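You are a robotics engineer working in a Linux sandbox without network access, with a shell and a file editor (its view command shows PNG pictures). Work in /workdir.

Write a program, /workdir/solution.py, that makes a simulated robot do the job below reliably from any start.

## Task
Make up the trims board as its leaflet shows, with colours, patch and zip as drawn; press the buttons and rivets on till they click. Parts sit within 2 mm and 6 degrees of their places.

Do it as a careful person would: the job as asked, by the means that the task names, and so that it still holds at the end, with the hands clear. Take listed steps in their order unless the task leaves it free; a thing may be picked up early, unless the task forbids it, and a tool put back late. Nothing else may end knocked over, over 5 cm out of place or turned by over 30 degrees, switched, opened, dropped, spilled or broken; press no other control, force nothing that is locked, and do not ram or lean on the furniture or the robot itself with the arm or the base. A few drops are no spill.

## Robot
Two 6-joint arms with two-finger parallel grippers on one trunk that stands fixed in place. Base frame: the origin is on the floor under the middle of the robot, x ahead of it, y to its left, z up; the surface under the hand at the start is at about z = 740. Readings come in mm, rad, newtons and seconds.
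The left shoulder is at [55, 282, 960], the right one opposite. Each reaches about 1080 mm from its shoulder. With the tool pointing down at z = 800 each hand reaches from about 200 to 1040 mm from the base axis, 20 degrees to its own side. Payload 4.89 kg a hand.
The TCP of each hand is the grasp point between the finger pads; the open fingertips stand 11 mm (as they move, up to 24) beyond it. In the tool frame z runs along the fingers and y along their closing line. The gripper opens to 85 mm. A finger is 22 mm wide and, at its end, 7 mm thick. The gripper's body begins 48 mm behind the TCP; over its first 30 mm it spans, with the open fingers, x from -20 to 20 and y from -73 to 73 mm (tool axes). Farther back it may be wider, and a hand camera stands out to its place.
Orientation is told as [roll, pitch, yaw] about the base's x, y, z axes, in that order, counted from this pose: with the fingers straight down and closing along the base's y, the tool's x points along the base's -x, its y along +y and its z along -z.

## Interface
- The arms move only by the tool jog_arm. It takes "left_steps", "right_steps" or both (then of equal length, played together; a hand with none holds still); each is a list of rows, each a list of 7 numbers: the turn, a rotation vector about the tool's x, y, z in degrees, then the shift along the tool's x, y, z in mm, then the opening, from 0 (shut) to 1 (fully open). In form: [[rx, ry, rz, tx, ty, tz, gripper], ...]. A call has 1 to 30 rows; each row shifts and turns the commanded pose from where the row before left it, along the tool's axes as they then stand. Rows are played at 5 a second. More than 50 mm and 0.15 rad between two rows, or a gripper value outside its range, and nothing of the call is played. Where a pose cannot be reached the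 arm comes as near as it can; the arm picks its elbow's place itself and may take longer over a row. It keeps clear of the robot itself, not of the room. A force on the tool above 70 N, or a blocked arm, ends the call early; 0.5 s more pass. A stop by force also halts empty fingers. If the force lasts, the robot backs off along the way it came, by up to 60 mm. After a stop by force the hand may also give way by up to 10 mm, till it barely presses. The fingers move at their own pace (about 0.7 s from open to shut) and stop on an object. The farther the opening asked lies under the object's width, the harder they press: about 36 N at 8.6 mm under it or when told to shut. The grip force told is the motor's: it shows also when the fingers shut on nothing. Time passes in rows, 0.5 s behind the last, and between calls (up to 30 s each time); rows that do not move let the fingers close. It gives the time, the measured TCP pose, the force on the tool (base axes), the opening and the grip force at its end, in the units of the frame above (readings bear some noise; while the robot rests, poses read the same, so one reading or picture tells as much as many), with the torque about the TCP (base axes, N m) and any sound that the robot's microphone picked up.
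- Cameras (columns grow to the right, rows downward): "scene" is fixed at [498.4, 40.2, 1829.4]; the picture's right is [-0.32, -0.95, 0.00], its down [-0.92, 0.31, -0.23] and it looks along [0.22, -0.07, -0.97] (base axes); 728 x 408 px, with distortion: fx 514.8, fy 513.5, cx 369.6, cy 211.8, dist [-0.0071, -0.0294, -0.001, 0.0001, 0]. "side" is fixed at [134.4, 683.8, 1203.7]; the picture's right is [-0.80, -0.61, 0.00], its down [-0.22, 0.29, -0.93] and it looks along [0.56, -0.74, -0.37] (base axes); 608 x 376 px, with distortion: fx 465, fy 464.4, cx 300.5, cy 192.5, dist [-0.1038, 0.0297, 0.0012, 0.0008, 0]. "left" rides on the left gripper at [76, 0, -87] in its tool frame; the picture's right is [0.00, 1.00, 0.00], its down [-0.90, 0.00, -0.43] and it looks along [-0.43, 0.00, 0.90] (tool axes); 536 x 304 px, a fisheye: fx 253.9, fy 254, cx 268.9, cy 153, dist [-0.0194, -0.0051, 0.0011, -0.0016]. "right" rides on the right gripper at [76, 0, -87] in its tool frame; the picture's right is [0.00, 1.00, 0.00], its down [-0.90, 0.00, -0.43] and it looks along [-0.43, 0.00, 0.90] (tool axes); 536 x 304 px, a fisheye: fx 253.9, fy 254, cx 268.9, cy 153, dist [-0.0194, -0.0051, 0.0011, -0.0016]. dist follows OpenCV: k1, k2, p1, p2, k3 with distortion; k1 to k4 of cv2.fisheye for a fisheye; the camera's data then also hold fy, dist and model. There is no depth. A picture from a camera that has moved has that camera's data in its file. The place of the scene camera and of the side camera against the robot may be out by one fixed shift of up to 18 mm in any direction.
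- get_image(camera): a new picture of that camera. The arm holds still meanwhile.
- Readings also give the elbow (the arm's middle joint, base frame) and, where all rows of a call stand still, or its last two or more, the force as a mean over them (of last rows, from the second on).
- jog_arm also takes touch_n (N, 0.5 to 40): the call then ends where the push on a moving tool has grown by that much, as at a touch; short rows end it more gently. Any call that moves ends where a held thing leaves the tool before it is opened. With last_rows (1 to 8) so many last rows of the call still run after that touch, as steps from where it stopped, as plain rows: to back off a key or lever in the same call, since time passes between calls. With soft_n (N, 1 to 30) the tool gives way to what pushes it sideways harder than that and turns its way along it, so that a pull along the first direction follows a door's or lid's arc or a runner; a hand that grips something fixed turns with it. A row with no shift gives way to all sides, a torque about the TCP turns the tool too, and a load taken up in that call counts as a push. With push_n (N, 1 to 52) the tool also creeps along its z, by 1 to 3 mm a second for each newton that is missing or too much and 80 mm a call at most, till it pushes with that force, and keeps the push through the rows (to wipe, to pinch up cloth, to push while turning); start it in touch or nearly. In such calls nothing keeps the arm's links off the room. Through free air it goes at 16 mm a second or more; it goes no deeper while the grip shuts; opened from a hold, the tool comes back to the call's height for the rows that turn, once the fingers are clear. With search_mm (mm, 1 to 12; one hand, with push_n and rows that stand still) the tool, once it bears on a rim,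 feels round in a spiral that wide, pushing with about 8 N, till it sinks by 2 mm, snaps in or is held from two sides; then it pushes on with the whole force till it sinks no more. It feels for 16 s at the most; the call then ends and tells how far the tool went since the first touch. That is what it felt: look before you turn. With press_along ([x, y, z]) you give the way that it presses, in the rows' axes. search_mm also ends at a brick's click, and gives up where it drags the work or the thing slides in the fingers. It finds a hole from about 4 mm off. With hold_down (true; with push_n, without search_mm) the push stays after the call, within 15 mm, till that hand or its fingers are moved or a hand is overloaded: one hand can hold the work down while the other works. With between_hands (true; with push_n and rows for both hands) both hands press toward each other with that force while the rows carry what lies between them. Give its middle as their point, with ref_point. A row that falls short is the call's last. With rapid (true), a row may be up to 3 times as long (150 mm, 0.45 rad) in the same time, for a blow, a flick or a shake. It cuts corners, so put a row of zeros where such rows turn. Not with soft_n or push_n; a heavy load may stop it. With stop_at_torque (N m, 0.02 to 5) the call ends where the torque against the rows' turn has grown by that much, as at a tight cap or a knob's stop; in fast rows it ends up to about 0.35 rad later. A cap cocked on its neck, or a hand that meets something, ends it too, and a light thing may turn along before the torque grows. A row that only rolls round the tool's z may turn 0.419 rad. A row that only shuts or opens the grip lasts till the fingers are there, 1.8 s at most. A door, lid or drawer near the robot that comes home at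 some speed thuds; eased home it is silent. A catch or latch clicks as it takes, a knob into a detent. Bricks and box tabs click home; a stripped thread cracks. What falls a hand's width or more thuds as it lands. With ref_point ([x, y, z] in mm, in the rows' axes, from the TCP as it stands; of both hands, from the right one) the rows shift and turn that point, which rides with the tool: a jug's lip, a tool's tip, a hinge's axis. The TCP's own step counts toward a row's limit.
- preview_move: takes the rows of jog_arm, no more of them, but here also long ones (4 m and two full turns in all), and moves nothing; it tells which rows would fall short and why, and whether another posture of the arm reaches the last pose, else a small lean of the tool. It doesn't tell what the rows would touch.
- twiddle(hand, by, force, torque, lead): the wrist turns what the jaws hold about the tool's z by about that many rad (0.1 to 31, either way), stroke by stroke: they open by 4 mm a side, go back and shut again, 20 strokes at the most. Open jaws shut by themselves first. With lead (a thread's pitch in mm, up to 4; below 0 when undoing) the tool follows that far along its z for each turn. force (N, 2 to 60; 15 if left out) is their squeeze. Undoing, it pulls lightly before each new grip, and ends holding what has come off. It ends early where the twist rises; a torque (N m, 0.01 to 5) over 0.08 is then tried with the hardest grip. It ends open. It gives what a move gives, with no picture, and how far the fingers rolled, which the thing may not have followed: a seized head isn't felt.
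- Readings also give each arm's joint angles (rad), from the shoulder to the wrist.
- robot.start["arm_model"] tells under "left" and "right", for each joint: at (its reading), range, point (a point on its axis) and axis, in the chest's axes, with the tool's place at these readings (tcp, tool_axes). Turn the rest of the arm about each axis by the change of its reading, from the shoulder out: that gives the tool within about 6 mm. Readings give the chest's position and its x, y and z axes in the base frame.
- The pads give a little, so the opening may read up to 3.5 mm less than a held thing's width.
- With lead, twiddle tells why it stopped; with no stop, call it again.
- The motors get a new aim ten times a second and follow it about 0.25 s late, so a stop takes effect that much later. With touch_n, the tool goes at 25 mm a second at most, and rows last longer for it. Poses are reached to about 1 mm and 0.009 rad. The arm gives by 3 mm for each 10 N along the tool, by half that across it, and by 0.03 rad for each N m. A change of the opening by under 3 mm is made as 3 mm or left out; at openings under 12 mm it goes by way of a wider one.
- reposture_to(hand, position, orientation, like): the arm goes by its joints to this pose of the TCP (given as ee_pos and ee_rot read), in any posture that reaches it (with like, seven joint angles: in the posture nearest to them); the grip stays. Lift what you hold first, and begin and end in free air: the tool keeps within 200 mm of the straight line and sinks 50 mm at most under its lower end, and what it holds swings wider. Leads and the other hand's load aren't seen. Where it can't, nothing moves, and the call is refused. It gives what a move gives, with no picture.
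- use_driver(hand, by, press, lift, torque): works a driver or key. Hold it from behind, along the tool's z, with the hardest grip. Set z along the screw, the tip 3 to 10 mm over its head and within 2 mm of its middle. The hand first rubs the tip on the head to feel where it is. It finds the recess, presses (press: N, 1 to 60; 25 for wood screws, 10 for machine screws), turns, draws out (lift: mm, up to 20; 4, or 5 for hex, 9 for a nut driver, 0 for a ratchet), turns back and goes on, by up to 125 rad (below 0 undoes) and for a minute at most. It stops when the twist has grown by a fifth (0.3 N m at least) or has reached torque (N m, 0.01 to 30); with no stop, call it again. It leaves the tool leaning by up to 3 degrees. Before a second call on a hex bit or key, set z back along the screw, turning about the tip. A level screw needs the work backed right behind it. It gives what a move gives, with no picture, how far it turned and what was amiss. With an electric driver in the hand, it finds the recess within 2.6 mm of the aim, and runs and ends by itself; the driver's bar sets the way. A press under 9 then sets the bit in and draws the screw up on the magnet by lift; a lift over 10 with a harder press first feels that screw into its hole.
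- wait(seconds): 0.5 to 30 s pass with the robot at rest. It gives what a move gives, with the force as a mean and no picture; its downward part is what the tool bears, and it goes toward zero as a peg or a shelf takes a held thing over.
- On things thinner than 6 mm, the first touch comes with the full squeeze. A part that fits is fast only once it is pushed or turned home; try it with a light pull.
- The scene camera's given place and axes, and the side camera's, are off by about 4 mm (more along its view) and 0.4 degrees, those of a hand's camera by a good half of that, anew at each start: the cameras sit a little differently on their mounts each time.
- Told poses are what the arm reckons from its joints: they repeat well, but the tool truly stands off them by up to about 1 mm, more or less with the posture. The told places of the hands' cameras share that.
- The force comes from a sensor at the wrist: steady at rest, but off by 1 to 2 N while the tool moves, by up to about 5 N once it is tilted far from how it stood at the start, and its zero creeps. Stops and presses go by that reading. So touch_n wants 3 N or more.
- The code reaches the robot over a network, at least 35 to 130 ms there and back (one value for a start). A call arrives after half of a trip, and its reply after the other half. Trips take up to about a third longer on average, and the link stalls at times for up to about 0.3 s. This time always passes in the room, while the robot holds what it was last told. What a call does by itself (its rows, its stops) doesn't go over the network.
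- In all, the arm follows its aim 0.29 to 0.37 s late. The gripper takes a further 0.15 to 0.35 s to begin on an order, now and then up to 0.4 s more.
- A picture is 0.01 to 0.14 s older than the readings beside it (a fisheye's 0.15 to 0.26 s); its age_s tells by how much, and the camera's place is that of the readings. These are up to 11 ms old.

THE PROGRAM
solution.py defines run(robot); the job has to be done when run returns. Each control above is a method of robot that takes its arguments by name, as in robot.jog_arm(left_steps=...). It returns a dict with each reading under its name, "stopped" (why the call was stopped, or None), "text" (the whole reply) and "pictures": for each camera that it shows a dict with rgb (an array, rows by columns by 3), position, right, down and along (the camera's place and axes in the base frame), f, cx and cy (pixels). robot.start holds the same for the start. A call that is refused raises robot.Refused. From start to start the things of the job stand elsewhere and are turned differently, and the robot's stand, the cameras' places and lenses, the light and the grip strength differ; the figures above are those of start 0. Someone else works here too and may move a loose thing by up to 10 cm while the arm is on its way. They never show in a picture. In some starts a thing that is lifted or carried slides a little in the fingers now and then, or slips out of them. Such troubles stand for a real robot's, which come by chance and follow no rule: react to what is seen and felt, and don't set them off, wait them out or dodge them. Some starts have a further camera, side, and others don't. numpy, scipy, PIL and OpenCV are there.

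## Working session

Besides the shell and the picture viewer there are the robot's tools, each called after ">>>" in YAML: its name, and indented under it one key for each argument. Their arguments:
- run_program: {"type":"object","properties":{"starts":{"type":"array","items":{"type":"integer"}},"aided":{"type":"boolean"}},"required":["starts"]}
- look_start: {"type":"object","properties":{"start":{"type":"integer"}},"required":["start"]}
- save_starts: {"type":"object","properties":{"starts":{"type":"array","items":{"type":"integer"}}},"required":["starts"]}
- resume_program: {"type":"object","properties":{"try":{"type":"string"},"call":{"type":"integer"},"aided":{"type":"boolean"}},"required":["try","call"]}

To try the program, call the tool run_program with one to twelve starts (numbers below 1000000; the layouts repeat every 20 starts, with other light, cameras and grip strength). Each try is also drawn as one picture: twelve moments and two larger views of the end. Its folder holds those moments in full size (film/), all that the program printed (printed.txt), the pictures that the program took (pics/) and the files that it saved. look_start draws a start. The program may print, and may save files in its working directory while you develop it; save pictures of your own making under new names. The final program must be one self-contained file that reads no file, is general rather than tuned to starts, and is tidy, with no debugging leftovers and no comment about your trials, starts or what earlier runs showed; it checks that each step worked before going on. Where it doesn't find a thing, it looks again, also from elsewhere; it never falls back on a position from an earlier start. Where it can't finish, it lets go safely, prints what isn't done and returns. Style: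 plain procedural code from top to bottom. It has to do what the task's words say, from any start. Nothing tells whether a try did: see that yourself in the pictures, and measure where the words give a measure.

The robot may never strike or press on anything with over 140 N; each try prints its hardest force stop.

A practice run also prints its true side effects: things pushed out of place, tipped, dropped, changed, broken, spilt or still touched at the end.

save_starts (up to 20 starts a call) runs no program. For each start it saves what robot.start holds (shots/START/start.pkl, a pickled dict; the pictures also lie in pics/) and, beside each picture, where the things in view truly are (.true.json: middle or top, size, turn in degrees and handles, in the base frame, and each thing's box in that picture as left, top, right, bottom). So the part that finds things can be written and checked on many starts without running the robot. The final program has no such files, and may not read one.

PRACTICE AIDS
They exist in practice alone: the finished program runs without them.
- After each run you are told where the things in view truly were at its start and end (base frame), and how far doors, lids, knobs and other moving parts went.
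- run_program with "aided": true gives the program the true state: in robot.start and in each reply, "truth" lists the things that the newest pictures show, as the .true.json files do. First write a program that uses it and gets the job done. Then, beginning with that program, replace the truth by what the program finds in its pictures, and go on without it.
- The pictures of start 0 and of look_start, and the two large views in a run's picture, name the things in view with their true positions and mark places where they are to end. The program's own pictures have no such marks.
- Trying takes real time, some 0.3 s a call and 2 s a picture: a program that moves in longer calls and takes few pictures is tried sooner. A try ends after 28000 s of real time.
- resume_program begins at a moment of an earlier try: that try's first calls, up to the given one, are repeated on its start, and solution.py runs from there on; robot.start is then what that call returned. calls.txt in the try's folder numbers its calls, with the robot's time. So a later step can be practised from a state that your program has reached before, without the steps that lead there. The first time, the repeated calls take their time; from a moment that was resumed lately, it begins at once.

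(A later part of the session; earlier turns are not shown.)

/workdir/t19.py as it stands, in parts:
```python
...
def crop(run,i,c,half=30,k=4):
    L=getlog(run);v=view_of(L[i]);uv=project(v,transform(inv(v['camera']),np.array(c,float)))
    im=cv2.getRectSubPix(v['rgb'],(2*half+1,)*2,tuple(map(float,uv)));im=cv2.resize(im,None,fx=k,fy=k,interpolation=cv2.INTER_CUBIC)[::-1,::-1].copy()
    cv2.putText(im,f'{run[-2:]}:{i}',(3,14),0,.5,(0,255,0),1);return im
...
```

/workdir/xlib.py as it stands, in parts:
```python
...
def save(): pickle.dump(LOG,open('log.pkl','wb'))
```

>>> run_program:
  starts: [100,101,102,103,104,105,106,107,108,109]

```text
start 100: the program ran to its end; ended at 650 s after 368 calls; force stops 0; side effects: none; picture: runs/025_start100/film.png
truly, at the start (base frame, mm): trims board middle [654.0, -29.0, 761.0], turned 92.0 degrees; sample spool middle [778.0, -370.0, 775.0], turned 149.0 degrees; sample spool middle [671.0, -209.0, 775.0], turned 98.0 degrees; sample spool middle [639.0, -368.0, 755.0], turned 90.0 degrees; waist patch middle [676.0, 242.0, 758.0], turned -106.0 degrees; zip card middle [723.0, -291.0, 761.0], turned -86.0 degrees; tack button middle [774.0, 240.0, 761.0], turned -106.0 degrees; tack button middle [801.0, 337.0, 761.0], turned -106.0 degrees; tack button middle [761.0, 192.0, 761.0], turned -106.0 degrees; tack button middle [788.0, 288.0, 761.0], turned -106.0 degrees; patch rivet middle [710.0, 362.0, 759.0], turned -106.0 degrees; patch rivet middle [698.0, 319.0, 759.0], turned -106.0 degrees; spool board middle [768.0, -288.0, 750.0], turned -86.0 degrees; button board middle [728.0, 279.0, 749.0], turned -106.0 degrees; trims board leaflet middle [1005.0, -255.0, 873.0], turned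 -88.0 degrees
truly, at the end (base frame, mm): trims board middle [654.0, -29.0, 761.0], turned 92.0 degrees; sample spool middle [601.0, -129.0, 781.0], turned 40.0 degrees; sample spool middle [598.0, -71.0, 781.0], turned -39.0 degrees; sample spool middle [597.0, -12.0, 781.0], turned 97.0 degrees; waist patch middle [695.0, 59.0, 755.0], turned 93.0 degrees; zip card middle [658.0, -69.0, 758.0], turned 92.0 degrees; tack button middle [716.0, -132.0, 759.0], turned -153.0 degrees; tack button middle [714.0, -90.0, 759.0], turned -153.0 degrees; tack button middle [713.0, -48.0, 759.0], turned -153.0 degrees; tack button middle [711.0, -6.0, 759.0], turned -44.0 degrees; patch rivet middle [697.0, 34.0, 761.0], turned -53.0 degrees; patch rivet middle [695.0, 86.0, 761.0], turned -43.0 degrees; button board middle [728.0, 279.0, 749.0], turned -106.0 degrees; spool board middle [768.0, -288.0, 750.0], turned -86.0 degrees
The trims board is made up.

start 101: the program ran to its end; ended at 899 s after 509 calls; force stops 0; side effects: none; picture: runs/025_start101/film.png
truly, at the start (base frame, mm): trims board middle [800.0, -133.0, 761.0], turned 152.0 degrees; sample spool middle [899.0, -493.0, 775.0], turned 139.0 degrees; sample spool middle [941.0, -368.0, 775.0], turned 141.0 degrees; sample spool middle [782.0, -450.0, 775.0], turned 46.0 degrees; waist patch middle [831.0, 107.0, 758.0], turned -91.0 degrees; zip card middle [832.0, -412.0, 761.0], turned -88.0 degrees; tack button middle [926.0, 130.0, 761.0], turned -91.0 degrees; tack button middle [928.0, 230.0, 761.0], turned -91.0 degrees; tack button middle [925.0, 80.0, 761.0], turned -91.0 degrees; tack button middle [927.0, 180.0, 761.0], turned -91.0 degrees; patch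 rivet middle [833.0, 232.0, 759.0], turned -91.0 degrees; patch rivet middle [832.0, 187.0, 759.0], turned -91.0 degrees; spool board middle [877.0, -411.0, 750.0], turned -88.0 degrees; button board middle [872.0, 156.0, 749.0], turned -91.0 degrees
truly, at the end (base frame, mm): trims board middle [797.0, -131.0, 761.0], turned 153.0 degrees; sample spool middle [859.0, -227.0, 781.0], turned 96.0 degrees; sample spool middle [806.0, -200.0, 781.0], turned 65.0 degrees; sample spool middle [754.0, -173.0, 781.0], turned -101.0 degrees; waist patch middle [739.0, -52.0, 755.0], turned 153.0 degrees; zip card middle [833.0, -148.0, 758.0], turned 153.0 degrees; tack button middle [917.0, -127.0, 759.0], turned -44.0 degrees; tack button middle [879.0, -108.0, 759.0], turned -122.0 degrees; tack button middle [842.0, -89.0, 759.0], turned -79.0 degrees; tack button middle [804.0, -70.0, 759.0], turned -78.0 degrees; patch rivet middle [763.0, -63.0, 761.0], turned -1.0 degrees; patch rivet middle [716.0, -40.0, 761.0], turned 15.0 degrees
Looking again: the right hand lost its part.
Looking again: the gold button does not go on.
The trims board is made up.

start 102: the program ran to its end; ended at 691 s after 381 calls; force stops 0; side effects: none; picture: runs/025_start102/film.png
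truly, at the start (base frame, mm): trims board middle [674.0, 48.0, 761.0], turned -14.0 degrees; sample spool middle [810.0, -290.0, 775.0], turned 129.0 degrees; sample spool middle [773.0, -125.0, 775.0], turned 150.0 degrees; sample spool middle [720.0, -200.0, 775.0], turned 107.0 degrees; waist patch middle [653.0, 336.0, 758.0], turned -107.0 degrees; zip card middle [665.0, -210.0, 761.0], turned -82.0 degrees; tack button middle [751.0, 332.0, 761.0], turned -107.0 degrees; tack button middle [781.0, 427.0, 761.0], turned -107.0 degrees; tack button middle [736.0, 284.0, 761.0], turned -107.0 degrees; tack button middle [766.0, 380.0, 761.0], turned -107.0 degrees; patch rivet middle [690.0, 456.0, 759.0], turned -107.0 degrees; patch rivet middle [677.0, 413.0, 759.0], turned -107.0 degrees; spool board middle [710.0, -204.0, 750.0], turned -82.0 degrees; button board middle [706.0, 372.0, 749.0], turned -107.0 degrees; tension bar leaflet middle [954.0, 295.0, 873.0], turned -90.0 degrees; trims board leaflet middle [954.0, -145.0, 873.0], turned -90.0 degrees
truly, at the end (base frame, mm): trims board middle [674.0, 47.0, 761.0], turned -14.0 degrees; sample spool middle [594.0, 126.0, 781.0], turned -101.0 degrees; sample spool middle [650.0, 113.0, 781.0], turned -94.0 degrees; sample spool middle [706.0, 98.0, 781.0], turned 143.0 degrees; waist patch middle [747.0, -17.0, 755.0], turned -14.0 degrees; zip card middle [635.0, 55.0, 758.0], turned -14.0 degrees; tack button middle [558.0, 17.0, 759.0], turned 99.0 degrees; tack button middle [599.0, 6.0, 759.0], turned 101.0 degrees; tack button middle [640.0, -4.0, 759.0], turned 99.0 degrees; tack button middle [681.0, -14.0, 759.0], turned -147.0 degrees; patch rivet middle [723.0, -11.0, 761.0],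 turned -151.0 degrees; patch rivet middle [773.0, -24.0, 761.0], turned -126.0 degrees; button board middle [706.0, 372.0, 749.0], turned -107.0 degrees
The trims board is made up.

start 103: the program ran to its end; ended at 691 s after 381 calls; force stops 0; side effects: none; picture: runs/025_start103/film.png
truly, at the start (base frame, mm): trims board middle [690.0, -95.0, 761.0], turned 3.0 degrees; sample spool middle [843.0, -272.0, 755.0], turned -34.0 degrees; sample spool middle [864.0, -375.0, 775.0], turned 53.0 degrees; sample spool middle [829.0, -449.0, 775.0], turned 122.0 degrees; waist patch middle [749.0, 85.0, 758.0], turned -79.0 degrees; zip card middle [723.0, -359.0, 761.0], turned -128.0 degrees; tack button middle [837.0, 129.0, 761.0], turned -79.0 degrees; tack button middle [817.0, 227.0, 761.0], turned -79.0 degrees; tack button middle [847.0, 80.0, 761.0], turned -79.0 degrees; tack button middle [827.0, 178.0, 761.0], turned -79.0 degrees; patch rivet middle [724.0, 208.0, 759.0], turned -79.0 degrees; patch rivet middle [733.0, 164.0, 759.0], turned -79.0 degrees; button board middle [778.0, 142.0, 749.0], turned -79.0 degrees; spool board middle [759.0, -387.0, 750.0], turned -128.0 degrees; tension bar leaflet middle [1054.0, 95.0, 873.0], turned -90.0 degrees
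truly, at the end (base frame, mm): trims board middle [691.0, -95.0, 761.0], turned 3.0 degrees; sample spool middle [591.0, -44.0, 781.0], turned -119.0 degrees; sample spool middle [649.0, -40.0, 781.0], turned -175.0 degrees; sample spool middle [706.0, -37.0, 781.0], turned 175.0 degrees; waist patch middle [780.0, -135.0, 755.0], turned 3.0 degrees; zip card middle [652.0, -99.0, 758.0], turned 3.0 degrees; tack button middle [589.0, -158.0, 759.0], turned 144.0 degrees; tack button middle [631.0, -156.0, 759.0], turned 144.0 degrees; tack button middle [673.0, -154.0, 759.0], turned 145.0 degrees; tack button middle [715.0, -152.0, 759.0], turned -107.0 degrees; patch rivet middle [806.0, -134.0, 761.0], turned -76.0 degrees; patch rivet middle [755.0, -137.0, 761.0], turned -106.0 degrees; spool board middle [759.0, -387.0, 750.0], turned -128.0 degrees
The trims board is made up.

start 104: the program ran to its end; ended at 618 s after 358 calls; force stops 0; side effects: none; picture: runs/025_start104/film.png
truly, at the start (base frame, mm): trims board middle [757.0, 44.0, 761.0], turned 11.0 degrees; sample spool middle [859.0, -335.0, 775.0], turned -160.0 degrees; sample spool middle [781.0, -308.0, 775.0], turned -167.0 degrees; sample spool middle [719.0, -161.0, 775.0], turned 58.0 degrees; waist patch middle [785.0, 229.0, 758.0], turned -86.0 degrees; zip card middle [755.0, -217.0, 761.0], turned -106.0 degrees; tack button middle [878.0, 261.0, 761.0], turned -86.0 degrees; tack button middle [871.0, 360.0, 761.0], turned -86.0 degrees; tack button middle [882.0, 211.0, 761.0], turned -86.0 degrees; tack button middle [875.0, 310.0, 761.0], turned -86.0 degrees; patch rivet middle [776.0, 353.0, 759.0], turned -86.0 degrees; patch rivet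 middle [780.0, 308.0, 759.0], turned -86.0 degrees; spool board middle [798.0, -230.0, 750.0], turned -106.0 degrees; trims board leaflet middle [1054.0, -195.0, 873.0], turned -90.0 degrees; button board middle [822.0, 281.0, 749.0], turned -86.0 degrees
truly, at the end (base frame, mm): trims board middle [758.0, 44.0, 761.0], turned 11.0 degrees; sample spool middle [651.0, 81.0, 781.0], turned 0.0 degrees; sample spool middle [708.0, 93.0, 781.0], turned -33.0 degrees; sample spool middle [764.0, 104.0, 781.0], turned 120.0 degrees; waist patch middle [851.0, 17.0, 755.0], turned 11.0 degrees; zip card middle [718.0, 35.0, 758.0], turned 11.0 degrees; tack button middle [665.0, -32.0, 759.0], turned 146.0 degrees; tack button middle [707.0, -25.0, 759.0], turned 146.0 degrees; tack button middle [748.0, -17.0, 759.0], turned 146.0 degrees; tack button middle [789.0, -9.0, 759.0], turned -93.0 degrees; patch rivet middle [826.0, 12.0, 761.0], turned -105.0 degrees; patch rivet middle [877.0, 21.0, 761.0], turned -74.0 degrees
The trims board is made up.

start 105: the program ran to its end; ended at 613 s after 365 calls; force stops 0; side effects: none; picture: runs/025_start105/film.png
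truly, at the start (base frame, mm): trims board middle [760.0, -32.0, 761.0], turned -151.0 degrees; sample spool middle [862.0, -345.0, 775.0], turned -91.0 degrees; sample spool middle [914.0, -242.0, 775.0], turned -93.0 degrees; sample spool middle [911.0, -307.0, 775.0], turned -93.0 degrees; waist patch middle [817.0, 190.0, 758.0], turned -92.0 degrees; zip card middle [816.0, -302.0, 761.0], turned -93.0 degrees; tack button middle [913.0, 212.0, 761.0], turned -92.0 degrees; tack button middle [916.0, 312.0, 761.0], turned -92.0 degrees; tack button middle [912.0, 163.0, 761.0], turned -92.0 degrees; tack button middle [914.0, 262.0, 761.0], turned -92.0 degrees; patch rivet middle [821.0, 315.0, 759.0], turned -92.0 degrees; patch rivet middle [820.0, 270.0, 759.0], turned -92.0 degrees; button board middle [859.0, 239.0, 749.0], turned -92.0 degrees; spool board middle [861.0, -304.0, 750.0], turned -93.0 degrees; tension bar leaflet middle [1104.0, 195.0, 873.0], turned -90.0 degrees
truly, at the end (base frame, mm): trims board middle [760.0, -32.0, 761.0], turned -151.0 degrees; sample spool middle [873.0, -33.0, 781.0], turned -92.0 degrees; sample spool middle [822.0, -62.0, 781.0], turned -114.0 degrees; sample spool middle [772.0, -91.0, 781.0], turned 167.0 degrees; waist patch middle [662.0, -35.0, 755.0], turned -150.0 degrees; zip card middle [793.0, -10.0, 758.0], turned -151.0 degrees; tack button middle [823.0, 70.0, 759.0], turned -42.0 degrees; tack button middle [786.0, 49.0, 759.0], turned -22.0 degrees; tack button middle [749.0, 29.0, 759.0], turned -22.0 degrees; tack button middle [713.0, 8.0, 759.0], turned -22.0 degrees; patch rivet middle [684.0, -23.0, 761.0], turned 87.0 degrees; patch rivet middle [639.0, -48.0, 761.0], turned 108.0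 degrees
The trims board is made up.

start 106: the program ran to its end; ended at 653 s after 355 calls; force stops 0; side effects: none; picture: runs/025_start106/film.png
truly, at the start (base frame, mm): trims board middle [755.0, 71.0, 761.0], turned 7.0 degrees; sample spool middle [884.0, -246.0, 775.0], turned 4.0 degrees; sample spool middle [800.0, -153.0, 775.0], turned -55.0 degrees; sample spool middle [808.0, -235.0, 775.0], turned -115.0 degrees; waist patch middle [786.0, 326.0, 758.0], turned -82.0 degrees; zip card middle [752.0, -233.0, 761.0], turned -69.0 degrees; tack button middle [877.0, 364.0, 761.0], turned -82.0 degrees; tack button middle [863.0, 463.0, 761.0], turned -82.0 degrees; tack button middle [884.0, 314.0, 761.0], turned -82.0 degrees; tack button middle [870.0, 413.0, 761.0], turned -82.0 degrees; patch rivet middle [769.0, 450.0, 759.0], turned -82.0 degrees; patch rivet middle [775.0, 405.0, 759.0], turned -82.0 degrees; button board middle [819.0, 381.0, 749.0], turned -82.0 degrees; spool board middle [794.0, -217.0, 750.0], turned -69.0 degrees
truly, at the end (base frame, mm): trims board middle [754.0, 71.0, 761.0], turned 8.0 degrees; sample spool middle [650.0, 115.0, 781.0], turned 152.0 degrees; sample spool middle [707.0, 122.0, 781.0], turned 83.0 degrees; sample spool middle [765.0, 130.0, 781.0], turned -46.0 degrees; waist patch middle [847.0, 38.0, 755.0], turned 8.0 degrees; zip card middle [715.0, 64.0, 758.0], turned 8.0 degrees; tack button middle [658.0, 0.0, 759.0], turned 146.0 degrees; tack button middle [700.0, 5.0, 759.0], turned 146.0 degrees; tack button middle [741.0, 11.0, 759.0], turned 146.0 degrees; tack button middle [783.0, 16.0, 759.0], turned -104.0 degrees; patch rivet middle [821.0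, 35.0, 761.0], turned -105.0 degrees; patch rivet middle [872.0, 41.0, 761.0], turned -83.0 degrees
The trims board is made up.

start 107: the program ran to its end; ended at 704 s after 400 calls; force stops 0; side effects: none; picture: runs/025_start107/film.png
truly, at the start (base frame, mm): trims board middle [708.0, -64.0, 761.0], turned -13.0 degrees; sample spool middle [865.0, -492.0, 755.0], turned 4.0 degrees; sample spool middle [871.0, -369.0, 775.0], turned -176.0 degrees; sample spool middle [760.0, -218.0, 755.0], turned 166.0 degrees; waist patch middle [778.0, 138.0, 758.0], turned -94.0 degrees; zip card middle [785.0, -350.0, 761.0], turned -90.0 degrees; tack button middle [875.0, 156.0, 761.0], turned -94.0 degrees; tack button middle [882.0, 256.0, 761.0], turned -94.0 degrees; tack button middle [871.0, 106.0, 761.0], turned -94.0 degrees; tack button middle [878.0, 206.0, 761.0], turned -94.0 degrees; patch rivet middle [787.0, 262.0, 759.0], turned -94.0 degrees; patch rivet middle [784.0, 217.0, 759.0], turned -94.0 degrees; button board middle [821.0, 185.0, 749.0], turned -94.0 degrees; spool board middle [830.0, -350.0, 750.0], turned -90.0 degrees
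truly, at the end (base frame, mm): trims board middle [708.0, -65.0, 761.0], turned -13.0 degrees; sample spool middle [625.0, 13.0, 781.0], turned -110.0 degrees; sample spool middle [682.0, 0.0, 781.0], turned -59.0 degrees; sample spool middle [738.0, -13.0, 781.0], turned -8.0 degrees; waist patch middle [782.0, -127.0, 755.0], turned -13.0 degrees; zip card middle [668.0, -58.0, 758.0], turned -13.0 degrees; tack button middle [593.0, -98.0, 759.0], turned 113.0 degrees; tack button middle [633.0, -107.0, 759.0], turned 113.0 degrees; tack button middle [674.0, -116.0, 759.0], turned 113.0 degrees; tack button middle [715.0, -126.0, 759.0], turned -138.0 degrees; patch rivet middle [757.0, -122.0, 761.0], turned -138.0 degrees; patch rivet middle [808.0, -134.0, 761.0], turned -117.0 degrees
The trims board is made up.

start 108: the program ran to its end; ended at 653 s after 366 calls; force stops 0; side effects: none; picture: runs/025_start108/film.png
truly, at the start (base frame, mm): trims board middle [721.0, -77.0, 761.0], turned 171.0 degrees; sample spool middle [861.0, -444.0, 775.0], turned 104.0 degrees; sample spool middle [918.0, -287.0, 767.0], turned 48.0 degrees; sample spool middle [809.0, -422.0, 775.0], turned 111.0 degrees; waist patch middle [793.0, 113.0, 758.0], turned -83.0 degrees; zip card middle [762.0, -438.0, 761.0], turned -83.0 degrees; tack button middle [885.0, 148.0, 761.0], turned -83.0 degrees; tack button middle [874.0, 248.0, 761.0], turned -83.0 degrees; tack button middle [891.0, 99.0, 761.0], turned -83.0 degrees; tack button middle [879.0, 198.0, 761.0], turned -83.0 degrees; patch rivet middle [779.0, 237.0, 759.0], turned -83.0 degrees; patch rivet middle [784.0, 192.0, 759.0], turned -83.0 degrees; spool board middle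 [806.0, -432.0, 750.0], turned -83.0 degrees; button board middle [827.0, 167.0, 749.0], turned -83.0 degrees
truly, at the end (base frame, mm): trims board middle [721.0, -77.0, 761.0], turned 171.0 degrees; sample spool middle [809.0, -148.0, 781.0], turned 76.0 degrees; sample spool middle [752.0, -139.0, 781.0], turned -12.0 degrees; sample spool middle [694.0, -130.0, 781.0], turned -27.0 degrees; waist patch middle [643.0, -19.0, 755.0], turned 171.0 degrees; zip card middle [761.0, -81.0, 758.0], turned 171.0 degrees; tack button middle [834.0, -36.0, 759.0], turned -72.0 degrees; tack button middle [792.0, -29.0, 759.0], turned -52.0 degrees; tack button middle [751.0, -23.0, 759.0], turned -52.0 degrees; tack button middle [709.0, -17.0, 759.0], turned -52.0 degrees; patch rivet middle [668.0, -23.0, 761.0], turned 49.0 degrees; patch rivet middle [616.0, -16.0, 761.0], turned 48.0 degrees; spool board middle [806.0, -432.0, 750.0], turned -83.0 degrees
The trims board is made up.

start 109: the program ran to its end; ended at 947 s after 500 calls; force stops 0; side effects: none; picture: runs/025_start109/film.png
truly, at the start (base frame, mm): trims board middle [693.0, -138.0, 761.0], turned -95.0 degrees; sample spool middle [635.0, -443.0, 755.0], turned 88.0 degrees; sample spool middle [831.0, -362.0, 775.0], turned -93.0 degrees; sample spool middle [689.0, -338.0, 775.0], turned 107.0 degrees; waist patch middle [729.0, 83.0, 758.0], turned -80.0 degrees; zip card middle [732.0, -421.0, 761.0], turned -93.0 degrees; tack button middle [818.0, 125.0, 761.0], turned -80.0 degrees; tack button middle [800.0, 223.0, 761.0], turned -80.0 degrees; tack button middle [827.0, 76.0, 761.0], turned -80.0 degrees; tack button middle [809.0, 174.0, 761.0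], turned -80.0 degrees; patch rivet middle [707.0, 206.0, 759.0], turned -80.0 degrees; patch rivet middle [715.0, 162.0, 759.0], turned -80.0 degrees; spool board middle [777.0, -424.0, 750.0], turned -93.0 degrees; button board middle [759.0, 140.0, 749.0], turned -80.0 degrees; trims board leaflet middle [1006.0, -359.0, 873.0], turned -88.0 degrees
truly, at the end (base frame, mm): trims board middle [693.0, -138.0, 761.0], turned -95.0 degrees; sample spool middle [759.0, -45.0, 781.0], turned 61.0 degrees; sample spool middle [754.0, -103.0, 781.0], turned -59.0 degrees; sample spool middle [749.0, -160.0, 781.0], turned 73.0 degrees; waist patch middle [641.0, -220.0, 755.0], turned -95.0 degrees; zip card middle [696.0, -97.0, 758.0], turned -95.0 degrees; tack button middle [645.0, -28.0, 759.0], turned 25.0 degrees; tack button middle [641.0, -70.0, 759.0], turned 46.0 degrees; tack button middle [638.0, -112.0, 759.0], turned 45.0 degrees; tack button middle [634.0, -153.0, 759.0], turned 154.0 degrees; patch rivet middle [639.0, -246.0, 761.0], turned 175.0 degrees; patch rivet middle [643.0, -194.0, 761.0], turned 155.0 degrees; spool board middle [777.0, -424.0, 750.0], turned -93.0 degrees
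Looking again: the left hand lost its part.
Looking again: the fingers missed the patch.
The trims board is made up.
```

```bash
cd /workdir && ls runs/025_start101 runs/025_start101/film | head -60; cat runs/025_start101/printed.txt; ls v | head
```

```text
runs/025_start101:
calls.txt
film
film.png
pics
printed.txt
solution.py

runs/025_start101/film:
00_0s.png
01_40s.png
02_73s.png
03_116s.png
04_169s.png
05_232s.png
06_290s.png
07_403s.png
08_560s.png
09_729s.png
10_808s.png
11_899s.png
Looking again: the right hand lost its part.
Looking again: the gold button does not go on.
The trims board is made up.
a.png
b.png
sc0.png
sc1.png
sc2.png
sc3.png
```

View /workdir/runs/025_start101/film.png

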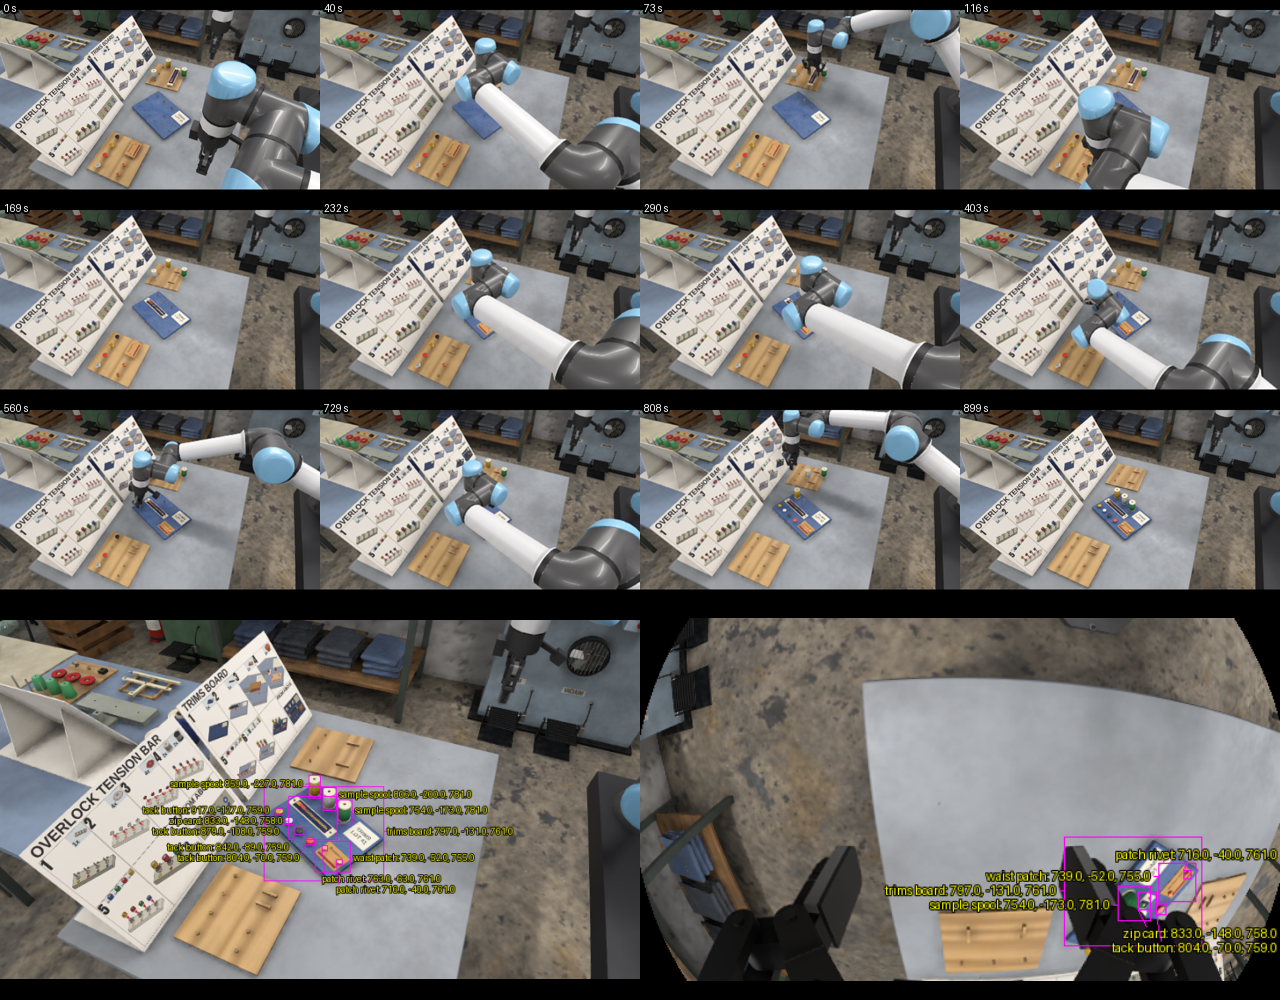

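```bash
cd /workdir && cat > ends025.txt <<'E'
100 654 -29 92 | 601 -129 598 -71 597 -12 695 59 658 -69 716 -132 714 -90 713 -48 711 -6 697 34 695 86
101 797 -131 153 | 859 -227 806 -200 754 -173 739 -52 833 -148 917 -127 879 -108 842 -89 804 -70 763 -63 716 -40
102 674 47 -14 | 594 126 650 113 706 98 747 -17 635 55 558 17 599 6 640 -4 681 -14 723 -11 773 -24
103 691 -95 3 | 591 -44 649 -40 706 -37 780 -135 652 -99 589 -158 631 -156 673 -154 715 -152 755 -137 806 -134
104 758 44 11 | 651 81 708 93 764 104 851 17 718 35 665 -32 707 -25 748 -17 789 -9 826 12 877 21
105 760 -32 -151 | 873 -33 822 -62 772 -91 662 -35 793 -10 823 70 786 49 749 29 713 8 684 -23 639 -48
106 754 71 8 | 650 115 707 122 765 130 847 38 715 64 658 0 700 5 741 11 783 16 821 35 872 41
107 708 -65 -13 | 625 13 682 0 738 -13 782 -127 668 -58 593 -98 633 -107 674 -116 715 -126 757 -122 808 -134
108 721 -77 171 | 809 -148 752 -139 694 -130 643 -19 761 -81 834 -36 792 -29 751 -23 709 -17 668 -23 616 -16
109 693 -138 -95 | 759 -45 754 -103 749 -160 641 -220 696 -97 645 -28 641 -70 638 -112 634 -153 643 -194 639 -246
E
cat > ends.py <<'E'
import sys, numpy as np
P=np.array([(-98,57),(-40,57),(18,57),(87,-45),(-40,-2),(-105,-58),(-63,-58),(-21,-58),(21,-58),(61,-45),(113,-45)],float)
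for line in open(sys.argv[1]):
    a,b=line.split('|'); s,x,y,t=map(float,a.split()); q=np.array(b.split(),float).reshape(-1,2)
    def err(x,y,t):
        c,s_=np.cos(np.radians(t)),np.sin(np.radians(t))
        return np.linalg.norm((q-(x,y))@np.array([[c,-s_],[s_,c]])-P,axis=1)
    raw=err(x,y,t)
    g=np.linspace(-.5,.5,11)
    best=min((err(x+i,y+j,t+k) for i in g for j in g for k in g),key=lambda e:(e**2).sum())
    print(int(s),'max as printed %.1f'%raw.max(),' within rounding of board pose %.1f'%best.max())
E
python3 ends.py ends025.txt
cat > sheet.py <<'E'
import sys,glob,numpy as np
from PIL import Image, ImageDraw
ds=sorted(glob.glob(sys.argv[1])); ims=[]
for d in ds:
    f=sorted(glob.glob(d+'/pics/*.png'))
    f=[p for p in f if p.endswith(('left.png','right.png'))][-1]
    im=Image.open(f).convert('RGB').crop((40,0,496,304)); ImageDraw.Draw(im).text((4,4),d[-8:],fill=(255,255,0)); ims.append(im)
W=Image.new('RGB',(456*3,304*((len(ims)+2)//3)))
for i,im in enumerate(ims): W.paste(im,(456*(i%3),304*(i//3)))
W.save('v/a.png')
E
rm -f v/a.png; ls runs/025_start100/pics | tail -4; python3 sheet.py 'runs/025_*'; grep -n "left the tool\|heard" runs/025_start101/calls.txt | head -30
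```

```text
100 max as printed 1.2  within rounding of board pose 1.1
101 max as printed 1.2  within rounding of board pose 1.1
102 max as printed 1.4  within rounding of board pose 1.0
103 max as printed 1.2  within rounding of board pose 1.1
104 max as printed 1.4  within rounding of board pose 0.9
105 max as printed 1.4  within rounding of board pose 0.6
106 max as printed 1.5  within rounding of board pose 0.6
107 max as printed 1.6  within rounding of board pose 0.9
108 max as printed 1.2  within rounding of board pose 1.0
109 max as printed 1.8  within rounding of board pose 1.1
409_right.json
409_right.png
411_right.json
411_right.png
```

View /workdir/v/a.png

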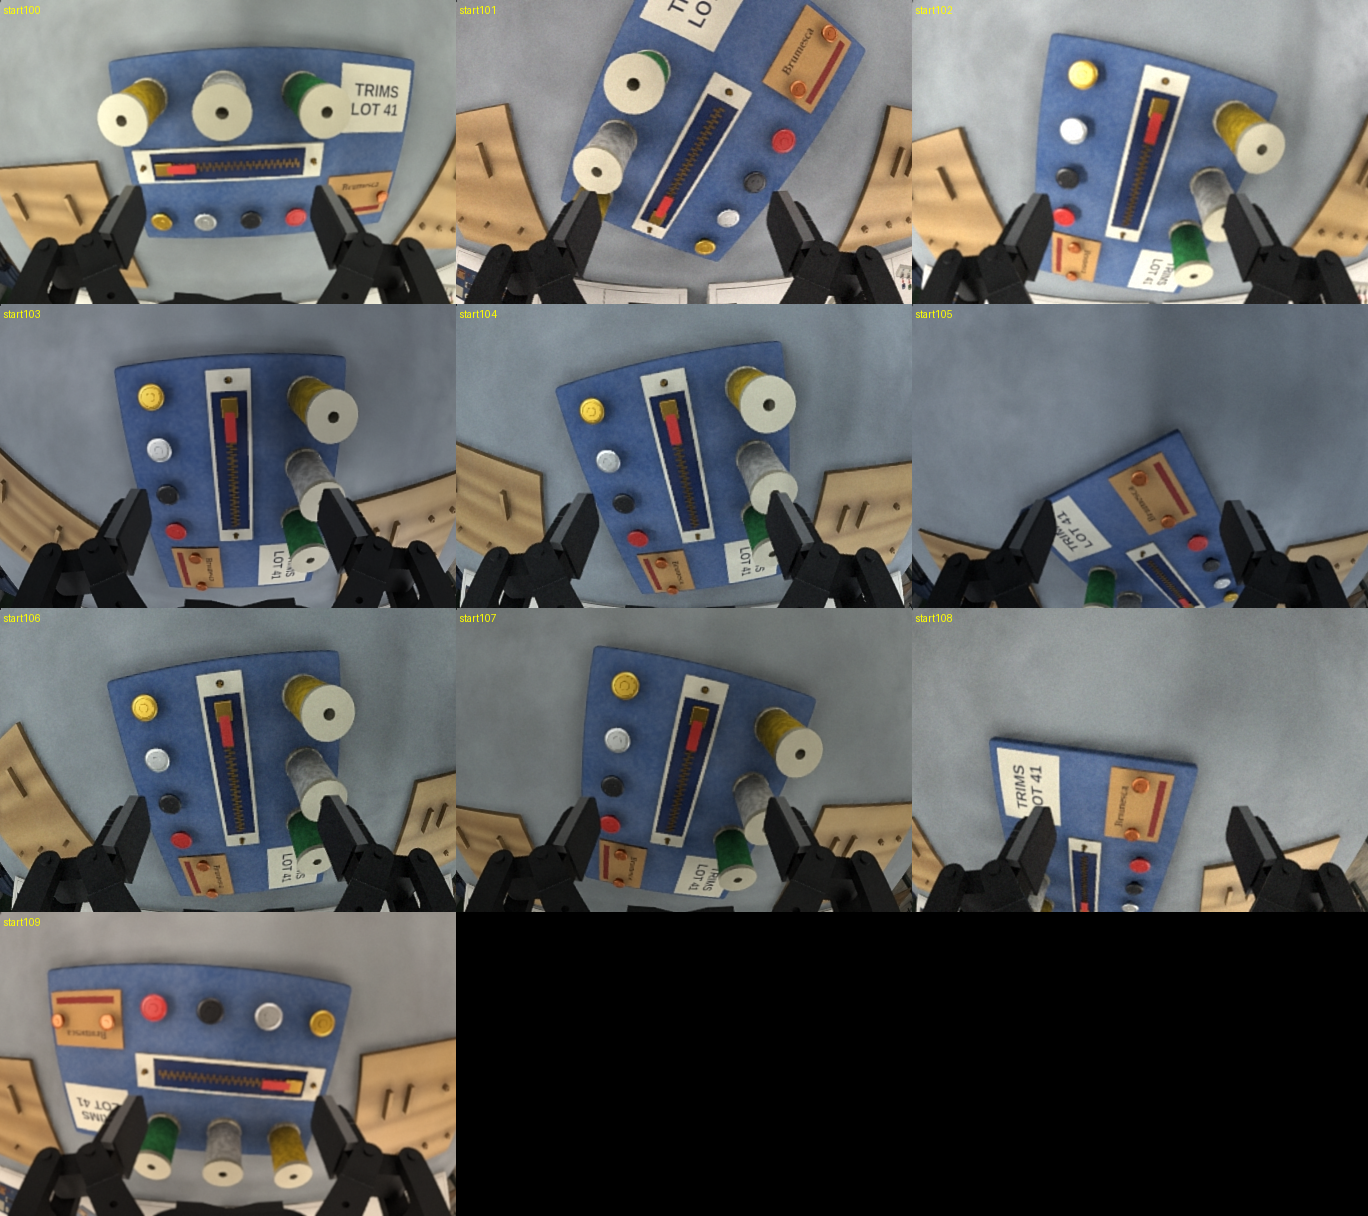

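```bash
cd /workdir && head -5 runs/025_start101/calls.txt | cut -c1-250; awk 'NR>=215 && NR<=345' runs/025_start101/calls.txt | cut -c1-130; ls runs/025_start101/pics/*.png | xargs -n1 basename | tr '\n' ' '
```

```text
1 2.6 s jog_arm
2 2.7 s get_image
3 4.9 s jog_arm
4 5.0 s get_image
5 8.3 s jog_arm
215 390.3 s jog_arm
216 393.4 s jog_arm
217 395.0 s jog_arm
218 396.7 s jog_arm
219 396.8 s get_image
220 400.0 s jog_arm
221 401.5 s jog_arm
222 401.6 s get_image
223 403.4 s jog_arm
224 405.4 s jog_arm
225 408.3 s jog_arm
226 409.8 s jog_arm
227 411.3 s jog_arm
228 414.4 s jog_arm
229 415.9 s jog_arm
230 417.7 s jog_arm
231 420.8 s jog_arm
232 422.4 s jog_arm
233 424.1 s jog_arm
234 427.2 s jog_arm
235 428.7 s jog_arm
236 430.6 s jog_arm
237 433.7 s jog_arm
238 435.2 s jog_arm
239 437.0 s jog_arm
240 440.1 s jog_arm
241 441.6 s jog_arm
242 443.3 s jog_arm
243 446.4 s jog_arm
244 447.9 s jog_arm
245 449.2 s jog_arm
246 450.7 s jog_arm
247 454.4 s jog_arm
248 455.9 s jog_arm
249 459.6 s jog_arm
250 461.1 s jog_arm
251 463.0 s jog_arm
252 464.1 s jog_arm
253 468.8 s jog_arm
254 473.1 s jog_arm
255 473.2 s get_image
256 475.4 s jog_arm
257 475.5 s get_image
258 477.3 s jog_arm
259 477.4 s get_image
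260 481.5 s jog_arm
261 481.7 s get_image
262 484.2 s jog_arm
263 484.3 s get_image
264 486.9 s jog_arm
265 487.0 s get_image
266 489.4 s jog_arm
267 489.5 s get_image
268 490.4 s jog_arm
269 492.9 s jog_arm
270 496.7 s jog_arm
271 496.8 s get_image
272 499.4 s jog_arm
273 499.5 s get_image
274 502.1 s jog_arm
275 502.2 s get_image
276 504.5 s jog_arm
277 504.6 s get_image
278 518.4 s jog_arm
279 521.3 s jog_arm
280 525.8 s jog_arm
281 525.9 s get_image
282 528.0 s jog_arm
283 528.2 s get_image
284 529.9 s jog_arm
285 530.0 s get_image
286 531.9 s jog_arm
287 535.0 s jog_arm
288 536.5 s jog_arm
289 536.6 s get_image
290 538.5 s jog_arm
291 541.0 s jog_arm
292 542.6 s jog_arm
293 544.9 s jog_arm
294 546.0 s jog_arm
295 548.1 s jog_arm
296 548.2 s get_image
297 551.4 s jog_arm
298 552.9 s jog_arm
299 553.1 s get_image
300 554.8 s jog_arm
301 556.5 s jog_arm
302 559.8 s jog_arm
303 561.5 s jog_arm
304 563.6 s jog_arm
305 563.7 s get_image
306 564.9 s jog_arm
307 566.0 s jog_arm
308 567.9 s jog_arm
309 569.5 s jog_arm
310 571.6 s jog_arm
311 573.1 s jog_arm
312 574.8 s jog_arm
313 576.1 s jog_arm
314 577.5 s jog_arm
315 578.8 s jog_arm
316 580.1 s jog_arm
317 582.3 s jog_arm
318 584.6 s jog_arm
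319 584.7 s get_image
320 586.0 s jog_arm
321 589.7 s jog_arm
322 593.8 s jog_arm
323 593.9 s get_image
324 596.4 s jog_arm
325 599.7 s jog_arm
326 601.2 s jog_arm
327 601.4 s get_image
328 603.3 s jog_arm
329 605.8 s jog_arm
330 607.3 s jog_arm
331 609.6 s jog_arm
332 610.7 s jog_arm
333 613.8 s jog_arm
334 614.0 s get_image
335 617.1 s jog_arm
336 618.6 s jog_arm
337 618.8 s get_image
338 620.6 s jog_arm
339 622.3 s jog_arm
340 625.4 s jog_arm
341 627.3 s jog_arm
342 629.5 s jog_arm
343 629.6 s get_image
344 630.7 s jog_arm
345 631.8 s jog_arm
000_left.png 000_right.png 000_scene.png 000_side.png 002_left.png 004_right.png 010_right.png 013_right.png 015_right.png 021_left.png 023_left.png 026_left.png 028_left.png 031_left.png 036_right.png 038_right.png 041_right.png 046_right.png 055_right.png 057_right.png 059_right.png 062_right.png 064_right.png 069_left.png 072_left.png 078_right.png 080_right.png 082_right.png 087_right.png 096_right.png 099_right.png 107_right.png 112_left.png 117_left.png 126_left.png 130_left.png 138_left.png 141_left.png 145_left.png 154_left.png 157_left.png 164_left.png 176_left.png 179_left.png 184_left.png 192_left.png 195_left.png 202_left.png 211_left.png 215_left.png 219_left.png 227_left.png 230_left.png 256_left.png 259_left.png 295_right.png 298_right.png 300_right.png 302_right.png 304_right.png 306_right.png 308_right.png 312_left.png 314_left.png 317_left.png 319_left.png 323_right.png 325_right.png 328_right.png 332_right.png 339_right.png 342_right.png 349_right.png 363_right.png 368_left.png 372_left.png 379_left.png 382_left.png 389_left.png 402_left.png 405_left.png 410_left.png 417_left.png 420_left.png 426_left.png 439_left.png 442_left.png 446_left.png 453_left.png 457_left.png 463_left.png 474_left.png 479_right.png 482_right.png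 489_right.png 492_right.png 499_right.png 501_right.png 504_right.png 508_right.png 511_right.png 518_right.png 521_right.png 528_right.png 531_right.png 535_right.png 542_right.png 545_right.png 552_right.png 555_right.png 557_right.png 559_right.png 
```

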